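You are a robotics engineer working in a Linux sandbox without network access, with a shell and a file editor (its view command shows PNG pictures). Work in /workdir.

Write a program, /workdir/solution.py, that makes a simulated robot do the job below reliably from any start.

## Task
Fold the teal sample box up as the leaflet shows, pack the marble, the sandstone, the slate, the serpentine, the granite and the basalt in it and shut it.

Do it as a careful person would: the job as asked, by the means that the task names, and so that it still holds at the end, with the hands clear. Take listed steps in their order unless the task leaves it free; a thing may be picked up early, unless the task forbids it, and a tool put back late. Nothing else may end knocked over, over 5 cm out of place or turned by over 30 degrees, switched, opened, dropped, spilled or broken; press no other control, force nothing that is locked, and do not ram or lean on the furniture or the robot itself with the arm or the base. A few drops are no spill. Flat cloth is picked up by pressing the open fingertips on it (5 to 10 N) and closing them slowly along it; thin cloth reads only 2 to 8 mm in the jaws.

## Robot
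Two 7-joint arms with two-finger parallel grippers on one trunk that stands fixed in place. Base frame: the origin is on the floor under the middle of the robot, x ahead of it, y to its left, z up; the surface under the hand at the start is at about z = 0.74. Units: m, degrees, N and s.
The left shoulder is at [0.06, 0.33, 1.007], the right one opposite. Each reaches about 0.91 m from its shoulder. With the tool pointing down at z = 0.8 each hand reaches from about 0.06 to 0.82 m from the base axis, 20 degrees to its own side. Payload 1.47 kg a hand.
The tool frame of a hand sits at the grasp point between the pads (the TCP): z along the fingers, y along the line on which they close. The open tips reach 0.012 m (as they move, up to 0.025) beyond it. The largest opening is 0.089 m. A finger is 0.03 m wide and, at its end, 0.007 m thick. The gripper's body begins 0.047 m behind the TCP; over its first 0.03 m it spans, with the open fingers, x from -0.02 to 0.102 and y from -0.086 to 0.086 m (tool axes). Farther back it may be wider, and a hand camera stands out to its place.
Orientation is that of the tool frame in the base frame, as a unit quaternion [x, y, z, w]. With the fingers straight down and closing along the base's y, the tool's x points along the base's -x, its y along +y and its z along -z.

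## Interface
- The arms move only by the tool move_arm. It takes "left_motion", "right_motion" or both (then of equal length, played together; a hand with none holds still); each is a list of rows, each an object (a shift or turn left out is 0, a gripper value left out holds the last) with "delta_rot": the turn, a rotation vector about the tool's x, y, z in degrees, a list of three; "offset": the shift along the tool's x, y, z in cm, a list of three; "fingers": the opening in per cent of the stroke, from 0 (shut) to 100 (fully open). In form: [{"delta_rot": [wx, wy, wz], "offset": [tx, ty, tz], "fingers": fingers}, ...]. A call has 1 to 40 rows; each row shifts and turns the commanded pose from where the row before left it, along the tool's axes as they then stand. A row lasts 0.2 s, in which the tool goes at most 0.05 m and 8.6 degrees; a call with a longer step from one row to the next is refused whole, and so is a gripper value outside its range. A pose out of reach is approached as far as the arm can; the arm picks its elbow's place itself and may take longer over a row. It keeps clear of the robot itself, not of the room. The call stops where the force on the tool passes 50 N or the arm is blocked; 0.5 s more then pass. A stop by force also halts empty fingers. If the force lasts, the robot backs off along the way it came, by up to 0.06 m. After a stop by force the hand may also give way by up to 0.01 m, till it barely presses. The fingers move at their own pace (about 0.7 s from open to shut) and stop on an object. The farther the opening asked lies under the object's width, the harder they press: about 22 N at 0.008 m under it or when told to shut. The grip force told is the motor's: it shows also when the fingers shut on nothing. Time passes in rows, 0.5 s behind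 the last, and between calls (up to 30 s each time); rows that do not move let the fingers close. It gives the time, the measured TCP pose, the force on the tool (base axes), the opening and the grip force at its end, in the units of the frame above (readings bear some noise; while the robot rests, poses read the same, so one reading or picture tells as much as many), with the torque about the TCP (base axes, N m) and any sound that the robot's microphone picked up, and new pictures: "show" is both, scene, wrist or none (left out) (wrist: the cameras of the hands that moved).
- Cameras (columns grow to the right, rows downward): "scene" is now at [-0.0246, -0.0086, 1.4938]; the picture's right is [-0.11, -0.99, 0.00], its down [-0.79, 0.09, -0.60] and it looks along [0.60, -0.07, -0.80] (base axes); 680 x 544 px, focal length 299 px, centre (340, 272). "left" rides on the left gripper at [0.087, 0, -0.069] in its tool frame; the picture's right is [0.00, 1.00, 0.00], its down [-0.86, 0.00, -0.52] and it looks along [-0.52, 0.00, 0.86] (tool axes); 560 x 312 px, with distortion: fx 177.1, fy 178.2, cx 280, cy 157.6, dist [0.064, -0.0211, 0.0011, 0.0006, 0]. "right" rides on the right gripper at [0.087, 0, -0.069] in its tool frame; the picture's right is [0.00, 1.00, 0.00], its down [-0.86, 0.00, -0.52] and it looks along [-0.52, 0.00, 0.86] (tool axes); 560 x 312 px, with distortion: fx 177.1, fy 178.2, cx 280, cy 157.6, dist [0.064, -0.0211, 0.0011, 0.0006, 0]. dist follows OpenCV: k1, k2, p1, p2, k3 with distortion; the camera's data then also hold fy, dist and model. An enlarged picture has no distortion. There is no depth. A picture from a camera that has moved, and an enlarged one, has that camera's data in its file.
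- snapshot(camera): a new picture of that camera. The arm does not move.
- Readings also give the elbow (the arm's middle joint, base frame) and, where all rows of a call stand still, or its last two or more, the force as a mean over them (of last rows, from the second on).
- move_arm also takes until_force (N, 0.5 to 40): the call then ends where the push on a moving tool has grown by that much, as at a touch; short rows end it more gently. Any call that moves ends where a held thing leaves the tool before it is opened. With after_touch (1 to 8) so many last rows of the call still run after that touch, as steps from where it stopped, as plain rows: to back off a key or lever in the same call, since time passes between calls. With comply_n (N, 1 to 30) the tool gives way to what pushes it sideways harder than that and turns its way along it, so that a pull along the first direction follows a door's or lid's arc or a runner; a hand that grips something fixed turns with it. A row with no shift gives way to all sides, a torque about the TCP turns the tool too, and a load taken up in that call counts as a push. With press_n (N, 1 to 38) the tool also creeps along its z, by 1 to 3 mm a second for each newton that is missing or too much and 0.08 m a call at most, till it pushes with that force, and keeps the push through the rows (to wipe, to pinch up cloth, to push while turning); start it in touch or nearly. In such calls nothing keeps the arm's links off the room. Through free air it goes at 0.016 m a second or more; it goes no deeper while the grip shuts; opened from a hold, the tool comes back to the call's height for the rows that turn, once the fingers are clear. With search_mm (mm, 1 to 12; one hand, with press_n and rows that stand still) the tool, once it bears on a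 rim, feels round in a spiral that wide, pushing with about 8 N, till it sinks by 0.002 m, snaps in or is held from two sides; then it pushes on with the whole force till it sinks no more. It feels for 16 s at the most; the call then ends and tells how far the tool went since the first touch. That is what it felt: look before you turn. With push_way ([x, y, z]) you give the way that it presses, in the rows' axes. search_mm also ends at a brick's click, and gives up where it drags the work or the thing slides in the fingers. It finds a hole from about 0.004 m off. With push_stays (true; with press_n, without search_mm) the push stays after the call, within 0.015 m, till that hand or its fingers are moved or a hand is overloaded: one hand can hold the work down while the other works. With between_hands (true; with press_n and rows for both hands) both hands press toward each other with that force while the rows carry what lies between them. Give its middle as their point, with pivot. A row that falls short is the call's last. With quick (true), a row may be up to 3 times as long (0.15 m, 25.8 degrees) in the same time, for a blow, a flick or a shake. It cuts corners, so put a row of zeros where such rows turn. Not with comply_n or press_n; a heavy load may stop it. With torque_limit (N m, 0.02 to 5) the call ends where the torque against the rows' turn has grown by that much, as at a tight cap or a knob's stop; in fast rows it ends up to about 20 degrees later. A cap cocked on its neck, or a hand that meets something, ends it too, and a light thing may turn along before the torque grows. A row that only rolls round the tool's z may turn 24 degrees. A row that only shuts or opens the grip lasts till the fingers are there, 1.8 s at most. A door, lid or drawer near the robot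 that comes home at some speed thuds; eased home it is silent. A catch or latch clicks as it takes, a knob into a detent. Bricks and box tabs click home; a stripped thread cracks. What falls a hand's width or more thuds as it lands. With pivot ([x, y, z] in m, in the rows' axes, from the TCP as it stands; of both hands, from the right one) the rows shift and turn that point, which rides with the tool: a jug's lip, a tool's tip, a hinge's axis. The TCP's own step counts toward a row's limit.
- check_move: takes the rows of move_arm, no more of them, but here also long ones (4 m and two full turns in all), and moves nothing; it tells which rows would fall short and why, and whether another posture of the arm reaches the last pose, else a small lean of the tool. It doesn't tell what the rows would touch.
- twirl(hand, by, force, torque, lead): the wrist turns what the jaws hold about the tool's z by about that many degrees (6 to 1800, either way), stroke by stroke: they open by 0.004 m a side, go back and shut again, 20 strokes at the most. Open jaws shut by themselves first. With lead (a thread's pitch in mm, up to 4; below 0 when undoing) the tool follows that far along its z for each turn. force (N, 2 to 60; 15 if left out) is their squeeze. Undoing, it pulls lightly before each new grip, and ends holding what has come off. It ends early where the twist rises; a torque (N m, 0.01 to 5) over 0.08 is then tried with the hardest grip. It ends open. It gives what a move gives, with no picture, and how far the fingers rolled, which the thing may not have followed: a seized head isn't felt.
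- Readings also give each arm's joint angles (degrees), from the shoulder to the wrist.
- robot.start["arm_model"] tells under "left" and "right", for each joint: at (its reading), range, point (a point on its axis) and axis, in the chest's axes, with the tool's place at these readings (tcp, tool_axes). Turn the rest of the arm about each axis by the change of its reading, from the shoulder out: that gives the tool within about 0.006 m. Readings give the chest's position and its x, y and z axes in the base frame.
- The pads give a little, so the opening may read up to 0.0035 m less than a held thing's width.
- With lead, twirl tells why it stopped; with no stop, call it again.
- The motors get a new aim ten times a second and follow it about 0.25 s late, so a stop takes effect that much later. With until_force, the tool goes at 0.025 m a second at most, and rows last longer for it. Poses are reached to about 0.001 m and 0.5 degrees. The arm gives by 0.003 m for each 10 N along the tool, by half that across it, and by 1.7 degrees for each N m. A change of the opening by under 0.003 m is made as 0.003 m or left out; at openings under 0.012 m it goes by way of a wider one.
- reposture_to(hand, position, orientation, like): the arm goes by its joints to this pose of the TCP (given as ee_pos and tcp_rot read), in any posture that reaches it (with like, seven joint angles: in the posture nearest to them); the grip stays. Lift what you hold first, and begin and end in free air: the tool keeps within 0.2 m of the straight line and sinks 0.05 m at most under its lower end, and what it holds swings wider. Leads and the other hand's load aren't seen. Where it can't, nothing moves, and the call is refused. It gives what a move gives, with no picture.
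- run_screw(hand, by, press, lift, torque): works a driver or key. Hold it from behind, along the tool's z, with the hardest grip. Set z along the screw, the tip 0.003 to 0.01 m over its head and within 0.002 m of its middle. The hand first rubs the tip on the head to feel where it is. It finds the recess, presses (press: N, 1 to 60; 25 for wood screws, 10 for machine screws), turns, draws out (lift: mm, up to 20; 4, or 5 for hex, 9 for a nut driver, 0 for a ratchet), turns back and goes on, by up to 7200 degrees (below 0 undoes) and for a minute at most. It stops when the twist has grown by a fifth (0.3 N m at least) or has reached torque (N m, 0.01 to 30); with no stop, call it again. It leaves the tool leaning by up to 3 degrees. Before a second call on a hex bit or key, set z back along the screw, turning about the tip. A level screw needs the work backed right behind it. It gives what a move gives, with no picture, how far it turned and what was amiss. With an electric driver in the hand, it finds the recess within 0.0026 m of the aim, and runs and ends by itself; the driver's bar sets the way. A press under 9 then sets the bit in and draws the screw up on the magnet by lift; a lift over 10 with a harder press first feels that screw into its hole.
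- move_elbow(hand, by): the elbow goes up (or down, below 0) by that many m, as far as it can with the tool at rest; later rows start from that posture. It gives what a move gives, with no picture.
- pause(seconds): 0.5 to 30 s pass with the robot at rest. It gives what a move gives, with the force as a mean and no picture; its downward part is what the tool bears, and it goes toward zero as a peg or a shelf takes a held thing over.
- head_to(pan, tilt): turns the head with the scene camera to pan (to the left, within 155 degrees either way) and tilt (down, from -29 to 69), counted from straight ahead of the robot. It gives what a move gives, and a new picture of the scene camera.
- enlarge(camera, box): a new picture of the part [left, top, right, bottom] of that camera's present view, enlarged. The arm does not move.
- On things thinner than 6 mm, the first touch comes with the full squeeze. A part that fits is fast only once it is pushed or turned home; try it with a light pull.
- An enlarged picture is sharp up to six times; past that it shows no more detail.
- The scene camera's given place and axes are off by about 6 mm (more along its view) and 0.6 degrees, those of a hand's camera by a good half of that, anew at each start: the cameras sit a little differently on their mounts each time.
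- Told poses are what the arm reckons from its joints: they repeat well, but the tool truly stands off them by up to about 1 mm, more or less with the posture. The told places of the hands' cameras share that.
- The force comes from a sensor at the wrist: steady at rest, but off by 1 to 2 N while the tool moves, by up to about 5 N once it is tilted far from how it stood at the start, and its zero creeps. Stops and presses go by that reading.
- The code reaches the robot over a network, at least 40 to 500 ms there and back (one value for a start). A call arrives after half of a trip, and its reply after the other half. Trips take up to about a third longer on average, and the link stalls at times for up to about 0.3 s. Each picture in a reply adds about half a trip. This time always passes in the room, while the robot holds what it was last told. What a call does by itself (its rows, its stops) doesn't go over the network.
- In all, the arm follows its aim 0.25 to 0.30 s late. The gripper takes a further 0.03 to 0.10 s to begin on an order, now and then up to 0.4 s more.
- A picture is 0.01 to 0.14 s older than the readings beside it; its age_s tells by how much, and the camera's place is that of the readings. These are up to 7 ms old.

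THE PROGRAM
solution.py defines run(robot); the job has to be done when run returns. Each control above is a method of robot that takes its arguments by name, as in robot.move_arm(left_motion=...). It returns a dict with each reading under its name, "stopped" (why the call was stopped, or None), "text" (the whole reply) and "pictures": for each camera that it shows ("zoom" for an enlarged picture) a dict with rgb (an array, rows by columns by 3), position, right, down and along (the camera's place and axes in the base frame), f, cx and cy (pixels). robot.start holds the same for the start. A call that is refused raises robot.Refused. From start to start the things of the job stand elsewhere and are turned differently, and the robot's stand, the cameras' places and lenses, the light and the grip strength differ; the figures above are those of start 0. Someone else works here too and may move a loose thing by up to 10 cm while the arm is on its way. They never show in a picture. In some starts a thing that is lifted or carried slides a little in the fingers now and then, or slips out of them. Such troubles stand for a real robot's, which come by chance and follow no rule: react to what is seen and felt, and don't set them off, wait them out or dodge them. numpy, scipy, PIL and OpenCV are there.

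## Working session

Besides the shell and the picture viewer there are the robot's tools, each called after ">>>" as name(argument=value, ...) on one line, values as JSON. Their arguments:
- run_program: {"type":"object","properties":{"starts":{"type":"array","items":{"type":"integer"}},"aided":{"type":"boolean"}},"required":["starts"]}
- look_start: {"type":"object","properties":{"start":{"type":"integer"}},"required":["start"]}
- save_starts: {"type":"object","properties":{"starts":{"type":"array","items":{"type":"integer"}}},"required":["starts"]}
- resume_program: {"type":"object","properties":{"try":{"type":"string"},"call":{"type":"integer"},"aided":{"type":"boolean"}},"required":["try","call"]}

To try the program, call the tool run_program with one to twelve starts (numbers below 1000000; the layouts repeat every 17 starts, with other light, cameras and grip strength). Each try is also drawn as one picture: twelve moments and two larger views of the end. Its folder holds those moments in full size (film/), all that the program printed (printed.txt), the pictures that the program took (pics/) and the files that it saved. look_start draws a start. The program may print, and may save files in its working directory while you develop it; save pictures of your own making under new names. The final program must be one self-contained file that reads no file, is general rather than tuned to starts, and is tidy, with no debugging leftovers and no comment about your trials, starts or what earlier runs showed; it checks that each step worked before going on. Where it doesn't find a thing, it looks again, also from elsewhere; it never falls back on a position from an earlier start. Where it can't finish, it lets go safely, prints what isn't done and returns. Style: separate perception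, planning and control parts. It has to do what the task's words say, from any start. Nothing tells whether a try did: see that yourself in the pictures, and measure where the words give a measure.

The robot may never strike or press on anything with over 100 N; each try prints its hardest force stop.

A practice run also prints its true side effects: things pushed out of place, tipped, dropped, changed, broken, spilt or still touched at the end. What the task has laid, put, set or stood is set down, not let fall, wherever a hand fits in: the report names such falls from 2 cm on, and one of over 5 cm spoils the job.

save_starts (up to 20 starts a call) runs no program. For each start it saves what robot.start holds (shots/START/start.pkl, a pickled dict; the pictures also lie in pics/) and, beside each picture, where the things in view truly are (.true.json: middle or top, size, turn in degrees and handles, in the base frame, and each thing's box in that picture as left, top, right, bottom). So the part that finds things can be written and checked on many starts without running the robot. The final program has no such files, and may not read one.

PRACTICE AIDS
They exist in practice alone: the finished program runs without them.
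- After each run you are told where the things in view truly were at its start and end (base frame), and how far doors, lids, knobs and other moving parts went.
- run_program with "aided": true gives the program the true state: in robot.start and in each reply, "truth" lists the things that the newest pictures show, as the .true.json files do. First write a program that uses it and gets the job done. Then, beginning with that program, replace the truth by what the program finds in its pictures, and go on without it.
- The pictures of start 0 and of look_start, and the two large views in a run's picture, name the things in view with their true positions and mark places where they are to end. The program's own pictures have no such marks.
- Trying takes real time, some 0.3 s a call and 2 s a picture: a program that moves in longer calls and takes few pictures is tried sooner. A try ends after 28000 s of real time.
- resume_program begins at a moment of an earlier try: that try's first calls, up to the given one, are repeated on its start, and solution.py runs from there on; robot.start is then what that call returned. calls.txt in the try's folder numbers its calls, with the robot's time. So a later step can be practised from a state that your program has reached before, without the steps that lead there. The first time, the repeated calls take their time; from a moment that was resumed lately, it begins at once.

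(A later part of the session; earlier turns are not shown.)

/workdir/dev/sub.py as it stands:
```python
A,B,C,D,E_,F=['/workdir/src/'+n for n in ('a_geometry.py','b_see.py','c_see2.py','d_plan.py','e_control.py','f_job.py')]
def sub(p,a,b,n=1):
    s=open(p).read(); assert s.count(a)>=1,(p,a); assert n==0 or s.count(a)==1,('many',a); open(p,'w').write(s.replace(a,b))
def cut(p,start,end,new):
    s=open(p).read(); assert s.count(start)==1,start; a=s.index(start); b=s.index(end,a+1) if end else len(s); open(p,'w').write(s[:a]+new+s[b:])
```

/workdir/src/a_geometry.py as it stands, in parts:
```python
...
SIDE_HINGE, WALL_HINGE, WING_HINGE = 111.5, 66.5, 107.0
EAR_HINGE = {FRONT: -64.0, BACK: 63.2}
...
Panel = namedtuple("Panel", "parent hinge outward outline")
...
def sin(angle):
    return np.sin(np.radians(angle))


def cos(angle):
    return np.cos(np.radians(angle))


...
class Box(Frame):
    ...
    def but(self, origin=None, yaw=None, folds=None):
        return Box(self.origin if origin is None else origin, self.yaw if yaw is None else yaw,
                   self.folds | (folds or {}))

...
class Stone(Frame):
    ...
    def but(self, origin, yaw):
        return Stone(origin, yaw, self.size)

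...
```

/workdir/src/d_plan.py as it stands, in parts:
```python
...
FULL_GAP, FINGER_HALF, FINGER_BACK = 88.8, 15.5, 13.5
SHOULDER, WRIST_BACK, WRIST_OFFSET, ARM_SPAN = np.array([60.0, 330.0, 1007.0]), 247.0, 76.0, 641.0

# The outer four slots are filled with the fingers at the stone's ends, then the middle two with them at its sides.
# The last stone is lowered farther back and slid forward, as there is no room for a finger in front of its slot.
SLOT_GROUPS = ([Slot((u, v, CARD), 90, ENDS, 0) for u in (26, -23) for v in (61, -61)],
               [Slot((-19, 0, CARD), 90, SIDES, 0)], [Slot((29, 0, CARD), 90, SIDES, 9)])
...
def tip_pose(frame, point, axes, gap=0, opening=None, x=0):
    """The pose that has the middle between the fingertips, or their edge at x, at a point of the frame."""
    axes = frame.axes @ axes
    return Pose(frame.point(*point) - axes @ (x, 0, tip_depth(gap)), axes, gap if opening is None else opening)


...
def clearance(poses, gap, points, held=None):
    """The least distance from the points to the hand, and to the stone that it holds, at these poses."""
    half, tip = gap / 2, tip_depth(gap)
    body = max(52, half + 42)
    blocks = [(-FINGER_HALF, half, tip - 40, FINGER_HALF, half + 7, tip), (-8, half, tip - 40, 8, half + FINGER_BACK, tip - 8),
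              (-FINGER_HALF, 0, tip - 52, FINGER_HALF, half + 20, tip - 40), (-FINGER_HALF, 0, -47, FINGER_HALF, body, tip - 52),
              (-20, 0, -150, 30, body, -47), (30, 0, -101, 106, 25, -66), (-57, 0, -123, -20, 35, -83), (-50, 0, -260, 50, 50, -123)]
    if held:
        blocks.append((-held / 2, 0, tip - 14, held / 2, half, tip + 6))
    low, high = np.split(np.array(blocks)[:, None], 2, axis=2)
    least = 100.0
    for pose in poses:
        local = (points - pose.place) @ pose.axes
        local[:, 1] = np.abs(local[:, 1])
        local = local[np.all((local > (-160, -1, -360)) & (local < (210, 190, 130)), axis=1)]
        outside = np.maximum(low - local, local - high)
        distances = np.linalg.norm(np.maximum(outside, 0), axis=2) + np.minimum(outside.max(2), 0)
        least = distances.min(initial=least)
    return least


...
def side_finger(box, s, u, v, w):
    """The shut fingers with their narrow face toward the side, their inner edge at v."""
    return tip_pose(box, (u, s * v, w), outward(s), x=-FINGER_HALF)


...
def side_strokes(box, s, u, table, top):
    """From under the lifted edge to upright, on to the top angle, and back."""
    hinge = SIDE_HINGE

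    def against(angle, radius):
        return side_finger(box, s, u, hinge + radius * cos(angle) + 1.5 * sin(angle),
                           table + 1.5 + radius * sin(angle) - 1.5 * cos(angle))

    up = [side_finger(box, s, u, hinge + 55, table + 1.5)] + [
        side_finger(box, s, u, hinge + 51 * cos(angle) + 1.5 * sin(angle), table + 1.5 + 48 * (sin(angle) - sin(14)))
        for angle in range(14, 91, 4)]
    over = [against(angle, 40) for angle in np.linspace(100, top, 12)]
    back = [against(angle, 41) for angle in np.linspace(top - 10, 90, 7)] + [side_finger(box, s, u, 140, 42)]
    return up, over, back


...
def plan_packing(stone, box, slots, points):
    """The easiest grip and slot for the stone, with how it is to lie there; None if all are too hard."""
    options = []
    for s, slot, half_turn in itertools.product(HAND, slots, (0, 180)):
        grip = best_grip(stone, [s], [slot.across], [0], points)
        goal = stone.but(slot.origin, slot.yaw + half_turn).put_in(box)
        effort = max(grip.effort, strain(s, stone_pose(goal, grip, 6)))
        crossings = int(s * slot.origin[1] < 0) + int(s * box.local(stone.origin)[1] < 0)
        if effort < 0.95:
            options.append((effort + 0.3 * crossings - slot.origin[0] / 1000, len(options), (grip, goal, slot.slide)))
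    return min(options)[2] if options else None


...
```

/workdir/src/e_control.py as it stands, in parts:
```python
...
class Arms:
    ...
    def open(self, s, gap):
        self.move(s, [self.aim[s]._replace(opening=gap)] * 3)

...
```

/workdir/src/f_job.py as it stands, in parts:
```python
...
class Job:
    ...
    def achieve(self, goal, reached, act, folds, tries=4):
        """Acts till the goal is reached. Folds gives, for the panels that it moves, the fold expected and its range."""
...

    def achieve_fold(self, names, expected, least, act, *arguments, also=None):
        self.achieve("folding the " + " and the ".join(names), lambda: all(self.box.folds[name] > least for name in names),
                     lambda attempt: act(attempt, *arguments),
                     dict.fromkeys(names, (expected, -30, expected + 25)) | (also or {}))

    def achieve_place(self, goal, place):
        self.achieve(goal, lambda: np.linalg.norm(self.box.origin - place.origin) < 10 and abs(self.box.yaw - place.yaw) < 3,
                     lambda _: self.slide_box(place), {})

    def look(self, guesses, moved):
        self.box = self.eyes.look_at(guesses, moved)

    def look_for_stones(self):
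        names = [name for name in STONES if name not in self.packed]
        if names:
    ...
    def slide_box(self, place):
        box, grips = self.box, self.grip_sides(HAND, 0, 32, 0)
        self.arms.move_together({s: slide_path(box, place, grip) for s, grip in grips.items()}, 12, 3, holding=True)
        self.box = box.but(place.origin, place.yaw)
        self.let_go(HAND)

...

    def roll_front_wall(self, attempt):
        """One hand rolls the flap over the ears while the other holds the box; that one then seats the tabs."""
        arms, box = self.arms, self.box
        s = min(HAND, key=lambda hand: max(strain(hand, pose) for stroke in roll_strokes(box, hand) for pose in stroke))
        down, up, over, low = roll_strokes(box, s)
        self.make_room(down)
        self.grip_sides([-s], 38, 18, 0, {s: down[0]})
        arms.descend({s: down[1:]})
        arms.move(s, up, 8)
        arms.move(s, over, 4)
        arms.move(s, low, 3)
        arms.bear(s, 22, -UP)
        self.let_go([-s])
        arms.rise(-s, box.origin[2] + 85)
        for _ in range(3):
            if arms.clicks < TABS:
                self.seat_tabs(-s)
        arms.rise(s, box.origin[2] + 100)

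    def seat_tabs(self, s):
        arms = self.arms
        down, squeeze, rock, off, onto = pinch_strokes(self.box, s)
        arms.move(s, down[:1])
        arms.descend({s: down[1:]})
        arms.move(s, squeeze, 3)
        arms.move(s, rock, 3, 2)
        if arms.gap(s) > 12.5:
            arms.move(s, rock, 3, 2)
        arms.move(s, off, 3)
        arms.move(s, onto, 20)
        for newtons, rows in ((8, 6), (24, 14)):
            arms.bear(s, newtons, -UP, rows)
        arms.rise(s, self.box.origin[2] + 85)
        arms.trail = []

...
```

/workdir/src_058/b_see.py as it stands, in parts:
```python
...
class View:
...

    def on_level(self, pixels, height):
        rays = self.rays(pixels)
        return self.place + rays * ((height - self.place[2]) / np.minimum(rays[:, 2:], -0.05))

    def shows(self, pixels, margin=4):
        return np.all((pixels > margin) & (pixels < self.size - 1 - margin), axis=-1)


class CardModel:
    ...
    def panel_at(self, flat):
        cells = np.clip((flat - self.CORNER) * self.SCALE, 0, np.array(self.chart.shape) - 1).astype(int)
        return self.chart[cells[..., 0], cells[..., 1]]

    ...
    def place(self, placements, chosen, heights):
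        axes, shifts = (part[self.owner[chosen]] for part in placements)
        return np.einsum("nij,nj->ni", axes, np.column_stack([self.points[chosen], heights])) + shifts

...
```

```bash
cd /workdir; cat dev/sub.py; cat build.py; cat dev/wrap.py; for f in src/*.py; do awk -v f=$f 'length($0)>120 {print f":"NR": "$0}' $f; done; python3 -m pyflakes --version; python3 -m pycodestyle --version
```

```text
A,B,C,D,E_,F=['/workdir/src/'+n for n in ('a_geometry.py','b_see.py','c_see2.py','d_plan.py','e_control.py','f_job.py')]
def sub(p,a,b,n=1):
    s=open(p).read(); assert s.count(a)>=1,(p,a); assert n==0 or s.count(a)==1,('many',a); open(p,'w').write(s.replace(a,b))
def cut(p,start,end,new):
    s=open(p).read(); assert s.count(start)==1,start; a=s.index(start); b=s.index(end,a+1) if end else len(s); open(p,'w').write(s[:a]+new+s[b:])
"""build.py final | dev [run state-number] [stop=goal]"""
import sys,glob,pickle,zlib,base64
s="".join(open(f).read() for f in sorted(glob.glob('/workdir/src/*.py')))
if sys.argv[1]=='dev':
    w=open('/workdir/dev/wrap.py').read(); a=[x for x in sys.argv[2:] if not x.startswith('stop=')]
    for x in sys.argv[2:]:
        if x.startswith('stop='): w=w.replace("STOP_AFTER = None","STOP_AFTER = %r"%x[5:])
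    if a:
        n,goal,st=pickle.load(open(f'/workdir/runs/{a[0]}/state{a[1]}.pkl','rb')); print(n,goal)
        w=w.replace("RESUME = None","RESUME = (%r,%r)"%(goal,base64.b64encode(zlib.compress(pickle.dumps(st))).decode()))
    s+=w
open('/workdir/solution.py','w').write(s); compile(s,'solution.py','exec')


# ---------------------------------------------------------------- dev wrapper
import pickle, base64, zlib, time, traceback
np.set_printoptions(precision=1, suppress=True, linewidth=220)
RESUME = None
STOP_AFTER = None
LOG = open("log.txt", "w", buffering=1)
def log(*a): print(*a, file=LOG)
class Spy:
    def __init__(s, r): s.r = r; s.n = 0; s.start = r.start; s.Refused = r.Refused; s.truth = {}; s.job = None
    def __getattr__(s, name):
        def f(**kw):
            out = getattr(s.r, name)(**kw); s.n += 1
            if out.get("truth"):
                t = out["truth"]; t = t.get("things", t) if isinstance(t, dict) else t
                s.truth = {x["name"].replace("teal sample box ", "").replace("lid wing", "wing").replace("lid flap", "tuck flap"): x for x in t}
            if "left_ee_pos" in out and s.job.box is not None and name != "reposture_to":
                b = s.job.box; line = f"[{s.n}] {name[:4]} {traceback.extract_stack()[-1].name if 0 else [f.name for f in traceback.extract_stack() if f.name not in ('f','call','move','move_together','play','pinch','descend','press','<lambda>','ach')][-1]}"
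                for h in ("left", "right"):
                    if h + "_motion" in kw:
                        R = Rotation.from_quat(out[h + "_tcp_rot"]).as_matrix(); g = out[h + "_finger_gap"] * 1000
                        line += f" | {h[0]}{len(kw[h+'_motion'])} {b.local(np.array(out[h+'_ee_pos'])*1000+R[:,2]*tip_depth(g))} F{np.array(out[h+'_contact_force'])@b.axes} g{g:.1f}"
                if out["stopped"]: line += " STOP " + out["stopped"][:110]
                for l in out["text"].splitlines():
                    if "out of reach" in l or "heard" in l: line += " ## " + l[:200]
                log(line)
            return out
        return f
def compare(job, spy):
    b, T = job.box, spy.truth; o = f"[{spy.n}] LOOK ({b.origin[0]:.1f},{b.origin[1]:.1f},{b.origin[2]:.1f},{b.yaw:.1f}) sup{np.mean(support(b, job.eyes.last_look)):.2f}"
    t = T.get("teal sample box")
    if t: o += f" err{b.origin[:2]-np.array(t['centre'][:2])*1000} {wrap(b.yaw-t['yaw']-90,180):.1f} tilt{t['tilt']}"
    for k, v in b.folds.items():
        tr = T.get(k, {}).get("now")
        if abs(v) > 2 or abs(tr or 0) > 2:
            o += f" {''.join(w[0] for w in k.split()) if ' ' in k else k}={v:.0f}" + (f"/{tr:.0f}" if tr is not None and abs(tr - v) > 1.5 else "")
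    return o
class Stop(Exception): pass
def run(robot):
    spy = Spy(robot); job = spy.job = Job(spy); look, achieve, check, find = job.look, job.achieve, job.eyes.check_stone, job.eyes.find_stones
    skipping = [RESUME is not None]; t0 = time.time()
    def look2(guesses, moved):
        try: look(guesses, moved)
        finally: pickle.dump((job.eyes.mounts, [(g.origin, g.yaw, g.folds) for g in guesses], moved, spy.truth), open(f"look{spy.n}.pkl", "wb"))
        log(compare(job, spy))
    def err(name, st):
        t = spy.truth.get(name); return f"{name[:4]}" + (f"{st.origin[:2]-np.array(t['centre'][:2])*1000}{wrap(st.yaw-t['yaw'],180):.0f}" if t else f"{st.origin[:2]}")
    def check2(s, guess, *a):
        st = check(s, guess, *a); name = job.goal.split()[2]
        log(f"[{spy.n}] check", st and err(name, st), st and job.box.local(st.origin)); return st
    def find2(*a):
        f = find(*a); log(f"[{spy.n}] STONES", " ".join(err(n, s) for n, s in f.items())); return f
    def ach(goal, *a, **k):
        if skipping[0] and goal != RESUME[0]: return
        skipping[0] = False
        log(f"[{spy.n}] == {goal} ({time.time()-t0:.0f}s)")
        e = job.eyes
        pickle.dump((spy.n, goal, dict(box=(job.box.origin, job.box.yaw, job.box.folds), table=job.table.__dict__ | {"cells": None}, loose={n: (s.origin, s.yaw, s.size) for n, s in job.loose.items()},
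                    packed={n: (s.origin, s.yaw, s.size) for n, s in job.packed.items()}, locked=job.arms.clicks, mounts=e.mounts, white=e.white)), open(f"state{spy.n}.pkl", "wb"))
        achieve(goal, *a, **k)
        if goal == STOP_AFTER: raise Stop
    lid = job.eyes.look_at_lid
    def lid2(s, box):
        pickle.dump((job.eyes.mounts, [(box.origin, box.yaw, box.folds)], {}, spy.truth), open(f"lid{spy.n+1}.pkl", "wb"))
        b = lid(s, box); log(f"[{spy.n}] CHECK lid", *(f"{k}={box.folds[k]:.1f}>{b.folds[k]:.1f}/{spy.truth.get(k, {}).get('now')}" for k in ("back wall", "lid", "tuck flap")), b.origin - box.origin); return b
    job.eyes.look_at_lid = lid2
    note = job.note
    def note2(name, st): note(name, st); log(f"[{spy.n}] CHECK noted", err(name, st), st.size, job.box.local(st.origin), round(wrap(st.yaw - job.box.yaw, 180)), name in job.packed, [spy.truth.get(name, {}).get(k) for k in ("centre", "tilt")])
    job.note = note2
    job.look, job.achieve, job.eyes.check_stone, job.eyes.find_stones = look2, ach, check2, find2
    if RESUME:
        def survey():
            st = pickle.loads(zlib.decompress(base64.b64decode(RESUME[1])))
            job.box = Box(*st["box"]); job.table = TableMap.__new__(TableMap); job.table.__dict__.update(st["table"])
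            job.table.cells = np.indices(TableMap.SHAPE).transpose(1, 2, 0) * TableMap.CELL + TableMap.CORNER
            job.loose = {n: Stone(*s) for n, s in st["loose"].items()}; job.arms.clicks = 2 * bool(st["locked"])
            job.packed = {n: Stone(*s) if len(s) == 3 else Stone((*s, 3), 90) for n, s in st["packed"].items()}
            job.eyes.mounts, job.eyes.white = st["mounts"], st["white"]; job.eyes.snapshot("scene")
            for s in HAND: job.arms.reposture(s)
            job.look([job.box], {})
        job.survey = survey
    try: job.do(); print("DONE", compare(job, spy))
    except Trouble as trouble: job.give_up(trouble)
    except Stop: print("stopped", compare(job, spy))
src/a_geometry.py:94:             panels[f"{hand} {end} ear"] = Panel(hand + " side", (EAR_HINGE[e], 0), (e, 0), ear * (e, s) + (EAR_HINGE[e], 0))
src/b_see.py:50:             x, y = (x * gain + 2 * p1 * x * y + p2 * (r2 + 2 * x * x), y * gain + p1 * (r2 + 2 * y * y) + 2 * p2 * x * y)
src/b_see.py:103:         face, through = (self.panel_at(eyes[..., :2] + depth[..., None] * ways[..., :2]) == own for depth in (near, far))
src/b_see.py:214:     spread = np.concatenate([[30, 30, height_doubt, 5]] + [mount_spread * (1 if name == "scene" else 0.6) for name in cameras]
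src/d_plan.py:92:     blocks = [(-FINGER_HALF, half, tip - 40, FINGER_HALF, half + 7, tip), (-8, half, tip - 40, 8, half + FINGER_BACK, tip - 8),
src/d_plan.py:93:               (-FINGER_HALF, 0, tip - 52, FINGER_HALF, half + 20, tip - 40), (-FINGER_HALF, 0, -47, FINGER_HALF, body, tip - 52),
src/d_plan.py:94:               (-20, 0, -150, 30, body, -47), (30, 0, -101, 106, 25, -66), (-57, 0, -123, -20, 35, -83), (-50, 0, -260, 50, 50, -123)]
src/d_plan.py:257:         touch = np.array([-WALL_HINGE + 7.5 * sin(top) + radius * sin(angle), 52 + 7.5 * cos(top) + radius * cos(angle)])
src/d_plan.py:352:     for rise, via in itertools.product((30, 64, 90, 130, 170), ([], [(last[0], wide)], [(first[0], wide), (last[0], wide)])):
src/d_plan.py:399:         return tip_pose(box, (u + 1.5 + back - gap / 2, s * 137, w - np.interp(angle, (40, 88), (20, 27)) + rise), axes, gap)
src/d_plan.py:403:         return tip_pose(box, (hinge[0], s * WING_HINGE, hinge[1] + rise) + swing @ (0, s * 30, 0), swing @ axes, gap, opening)
src/e_control.py:74:         done = min([len(legs)] + [int(row) for row in re.findall(r"row (\d+)", stopped)[:1] + [row for row, _ in missed]])
src/f_job.py:25:         self.achieve("locking the front wall", lambda: self.arms.clicks and self.box.folds["front wall"] > 85, self.roll_front_wall,
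src/f_job.py:37:                      {"back wall": (88.5, 30, 92), "lid": (53, 0, 90), "left wing": (87, 40, 95), "right wing": (87, 40, 95)})
src/f_job.py:69:             self.look([guess.but(self.box.origin, self.box.yaw) for guess in guesses], {name: fold[1:] for name, fold in folds.items()})
src/f_job.py:75:         self.achieve("folding the " + " and the ".join(names), lambda: all(self.box.folds[name] > least for name in names),
src/f_job.py:80:         self.achieve(goal, lambda: np.linalg.norm(self.box.origin - place.origin) < 10 and abs(self.box.yaw - place.yaw) < 3,
python3.13: No module named pyflakes
python3.13: No module named pycodestyle
```

```bash
cd /workdir; rm -rf src_063; cp -r src src_063; cat > /tmp/e1.py <<'EOF'
exec(open('/workdir/dev/sub.py').read())
sub(A,'''            panels[f"{hand} {end} ear"] = Panel(hand + " side", (EAR_HINGE[e], 0), (e, 0), ear * (e, s) + (EAR_HINGE[e], 0))
''','''            hinge = (EAR_HINGE[e], 0)
            panels[f"{hand} {end} ear"] = Panel(hand + " side", hinge, (e, 0), ear * (e, s) + hinge)
''')
sub(B,'''            x, y = (x * gain + 2 * p1 * x * y + p2 * (r2 + 2 * x * x), y * gain + p1 * (r2 + 2 * y * y) + 2 * p2 * x * y)
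''','''            x, y = (x * gain + 2 * p1 * x * y + p2 * (r2 + 2 * x * x),
                    y * gain + 2 * p2 * x * y + p1 * (r2 + 2 * y * y))
''')
sub(B,'''        face, through = (self.panel_at(eyes[..., :2] + depth[..., None] * ways[..., :2]) == own for depth in (near, far))
''','''        face, through = (self.panel_at(eyes[..., :2] + depth[..., None] * ways[..., :2]) == own
                         for depth in (near, far))
''')
sub(B,'''    spread = np.concatenate([[30, 30, height_doubt, 5]] + [mount_spread * (1 if name == "scene" else 0.6) for name in cameras]
''','''    spread = np.concatenate([[30, 30, height_doubt, 5]]
                            + [mount_spread * (1 if name == "scene" else 0.6) for name in cameras]
''')
cut(B,'''    def on_level(self''','''    def shows(self''','')
cut(D,'''    blocks = [(-FINGER_HALF, half''','''    if held:''','''    fingers = [(-FINGER_HALF, half, tip - 40, FINGER_HALF, half + 7, tip),
               (-8, half, tip - 40, 8, half + FINGER_BACK, tip - 8),
               (-FINGER_HALF, 0, tip - 52, FINGER_HALF, half + 20, tip - 40),
               (-FINGER_HALF, 0, -47, FINGER_HALF, body, tip - 52)]
    blocks = [*fingers, (-20, 0, -150, 30, body, -47), *HAND_BLOCKS]
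''')
sub(D,'''SHOULDER, WRIST_BACK, WRIST_OFFSET, ARM_SPAN = np.array([60.0, 330.0, 1007.0]), 247.0, 76.0, 641.0
''','''SHOULDER, WRIST_BACK, WRIST_OFFSET, ARM_SPAN = np.array([60.0, 330.0, 1007.0]), 247.0, 76.0, 641.0

# The camera, the housing opposite it and the wrist: the lowest and the highest x, |y| and z in the tool's frame.
HAND_BLOCKS = [(30, 0, -101, 106, 25, -66), (-57, 0, -123, -20, 35, -83), (-50, 0, -260, 50, 50, -123)]
''')
sub(D,'''        touch = np.array([-WALL_HINGE + 7.5 * sin(top) + radius * sin(angle), 52 + 7.5 * cos(top) + radius * cos(angle)])
''','''        touch = np.array([-WALL_HINGE + 7.5 * sin(top) + radius * sin(angle),
                          52 + 7.5 * cos(top) + radius * cos(angle)])
''')
sub(D,'''    options = []
    for rise, via in itertools.product((30, 64, 90, 130, 170), ([], [(last[0], wide)], [(first[0], wide), (last[0], wide)])):
''','''    routes = ([], [(last[0], wide)], [(first[0], wide), (last[0], wide)])
    options = []
    for rise, via in itertools.product((30, 64, 90, 130, 170), routes):
''')
sub(D,'''        return tip_pose(box, (u + 1.5 + back - gap / 2, s * 137, w - np.interp(angle, (40, 88), (20, 27)) + rise), axes, gap)
''','''        depth = np.interp(angle, (40, 88), (20, 27))
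        return tip_pose(box, (u + 1.5 + back - gap / 2, s * 137, w - depth + rise), axes, gap)
''')
sub(D,'''        return tip_pose(box, (hinge[0], s * WING_HINGE, hinge[1] + rise) + swing @ (0, s * 30, 0), swing @ axes, gap, opening)
''','''        tip = (hinge[0], s * WING_HINGE, hinge[1] + rise) + swing @ (0, s * 30, 0)
        return tip_pose(box, tip, swing @ axes, gap, opening)
''')
cut(D,'''    hinge = SIDE_HINGE

''','''    over = [against(''','''    def against(angle, radius):
        return side_finger(box, s, u, SIDE_HINGE + radius * cos(angle) + 1.5 * sin(angle),
                           table + 1.5 + radius * sin(angle) - 1.5 * cos(angle))

    def under(angle):
        return side_finger(box, s, u, SIDE_HINGE + 51 * cos(angle) + 1.5 * sin(angle),
                           table + 1.5 + 48 * (sin(angle) - sin(14)))

    up = [side_finger(box, s, u, SIDE_HINGE + 55, table + 1.5)] + [under(angle) for angle in range(14, 91, 4)]
''')
sub(E_,'''        done = min([len(legs)] + [int(row) for row in re.findall(r"row (\\d+)", stopped)[:1] + [row for row, _ in missed]])
''','''        ended_at = re.findall(r"row (\\d+)", stopped)[:1] + [row for row, _ in missed]
        done = min([len(legs), *map(int, ended_at)])
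''')
sub(F,'''        self.achieve("locking the front wall", lambda: self.arms.clicks and self.box.folds["front wall"] > 85, self.roll_front_wall,
''','''        self.achieve("locking the front wall", self.front_wall_is_locked, self.roll_front_wall,
''')
sub(F,'''                     {"back wall": (88.5, 30, 92), "lid": (53, 0, 90), "left wing": (87, 40, 95), "right wing": (87, 40, 95)})
''','''                     {"back wall": (88.5, 30, 92), "lid": (53, 0, 90),
                      "left wing": (87, 40, 95), "right wing": (87, 40, 95)})
''')
sub(F,'''            self.look([guess.but(self.box.origin, self.box.yaw) for guess in guesses], {name: fold[1:] for name, fold in folds.items()})
''','''            self.look([guess.but(self.box.origin, self.box.yaw) for guess in guesses],
                      {name: fold[1:] for name, fold in folds.items()})
''')
cut(F,'''    def achieve_fold(''','''    def look(self''','''    def achieve_fold(self, names, expected, least, act, *arguments, also=None):
        def reached():
            return all(self.box.folds[name] > least for name in names)

        self.achieve("folding the " + " and the ".join(names), reached, lambda attempt: act(attempt, *arguments),
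                     dict.fromkeys(names, (expected, -30, expected + 25)) | (also or {}))

    def achieve_place(self, goal, place):
        def reached():
            return np.linalg.norm(self.box.origin - place.origin) < 10 and abs(self.box.yaw - place.yaw) < 3

        self.achieve(goal, reached, lambda _: self.slide_box(place), {})

''')
sub(F,'''    def seat_tabs(self, s):
''','''    def front_wall_is_locked(self):
        return self.arms.clicks > 0 and self.box.folds["front wall"] > 85

    def seat_tabs(self, s):
        """Squeezes the doubled front wall at its foot and presses on its top, so that the tabs click home."""
''')
EOF
python3 /tmp/e1.py; for f in src/*.py; do awk -v f=$f 'length($0)>120 {print f":"NR": "$0}' $f; done
cat > dev/lint.py <<'EOF'
import ast,glob,re
s="".join(open(f).read() for f in sorted(glob.glob('/workdir/src/*.py')))
t=ast.parse(s)
defs=[]
for n in ast.walk(t):
    if isinstance(n,(ast.FunctionDef,ast.ClassDef)): defs.append(n.name)
    if isinstance(n,(ast.Import,ast.ImportFrom)): defs+= [(a.asname or a.name) for a in n.names]
for n in t.body:
    if isinstance(n,ast.Assign):
        for x in ast.walk(n.targets[0]):
            if isinstance(x,ast.Name): defs.append(x.id)
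for d in defs:
    if len(re.findall(r'\b'+d+r'\b',s))<2: print('unused',d)
for f in ast.walk(t):
    if isinstance(f,ast.FunctionDef):
        st={x.id for x in ast.walk(f) if isinstance(x,ast.Name) and isinstance(x.ctx,ast.Store)}|{a.arg for a in f.args.args}
        ld={x.id for x in ast.walk(f) if isinstance(x,ast.Name) and isinstance(x.ctx,ast.Load)}
        for v in st-ld-{'_','self'}: print('unused local',f.name,v)
import builtins
glob_names=set(defs)|set(dir(builtins))
allst={x.id for x in ast.walk(t) if isinstance(x,ast.Name) and isinstance(x.ctx,ast.Store)}|{a.arg for x in ast.walk(t) if isinstance(x,ast.arguments) for a in x.args+x.kwonlyargs+[y for y in (x.vararg,x.kwarg) if y]}|{h.name for h in ast.walk(t) if isinstance(h,ast.ExceptHandler)}
for x in ast.walk(t):
    if isinstance(x,ast.Name) and isinstance(x.ctx,ast.Load) and x.id not in glob_names|allst: print('undefined',x.id,x.lineno)
for i,l in enumerate(s.splitlines(),1):
    if len(l)>120: print('long',i)
print(len(s.splitlines()),'lines')
EOF
python3 dev/lint.py; python3 build.py dev
```

```text
unused local roll_front_wall attempt
1897 lines
```

```bash
cd /workdir; sed -i 's/def roll_front_wall(self, attempt)/def roll_front_wall(self, _)/' src/f_job.py; python3 build.py dev
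```

```text
(no output)
```

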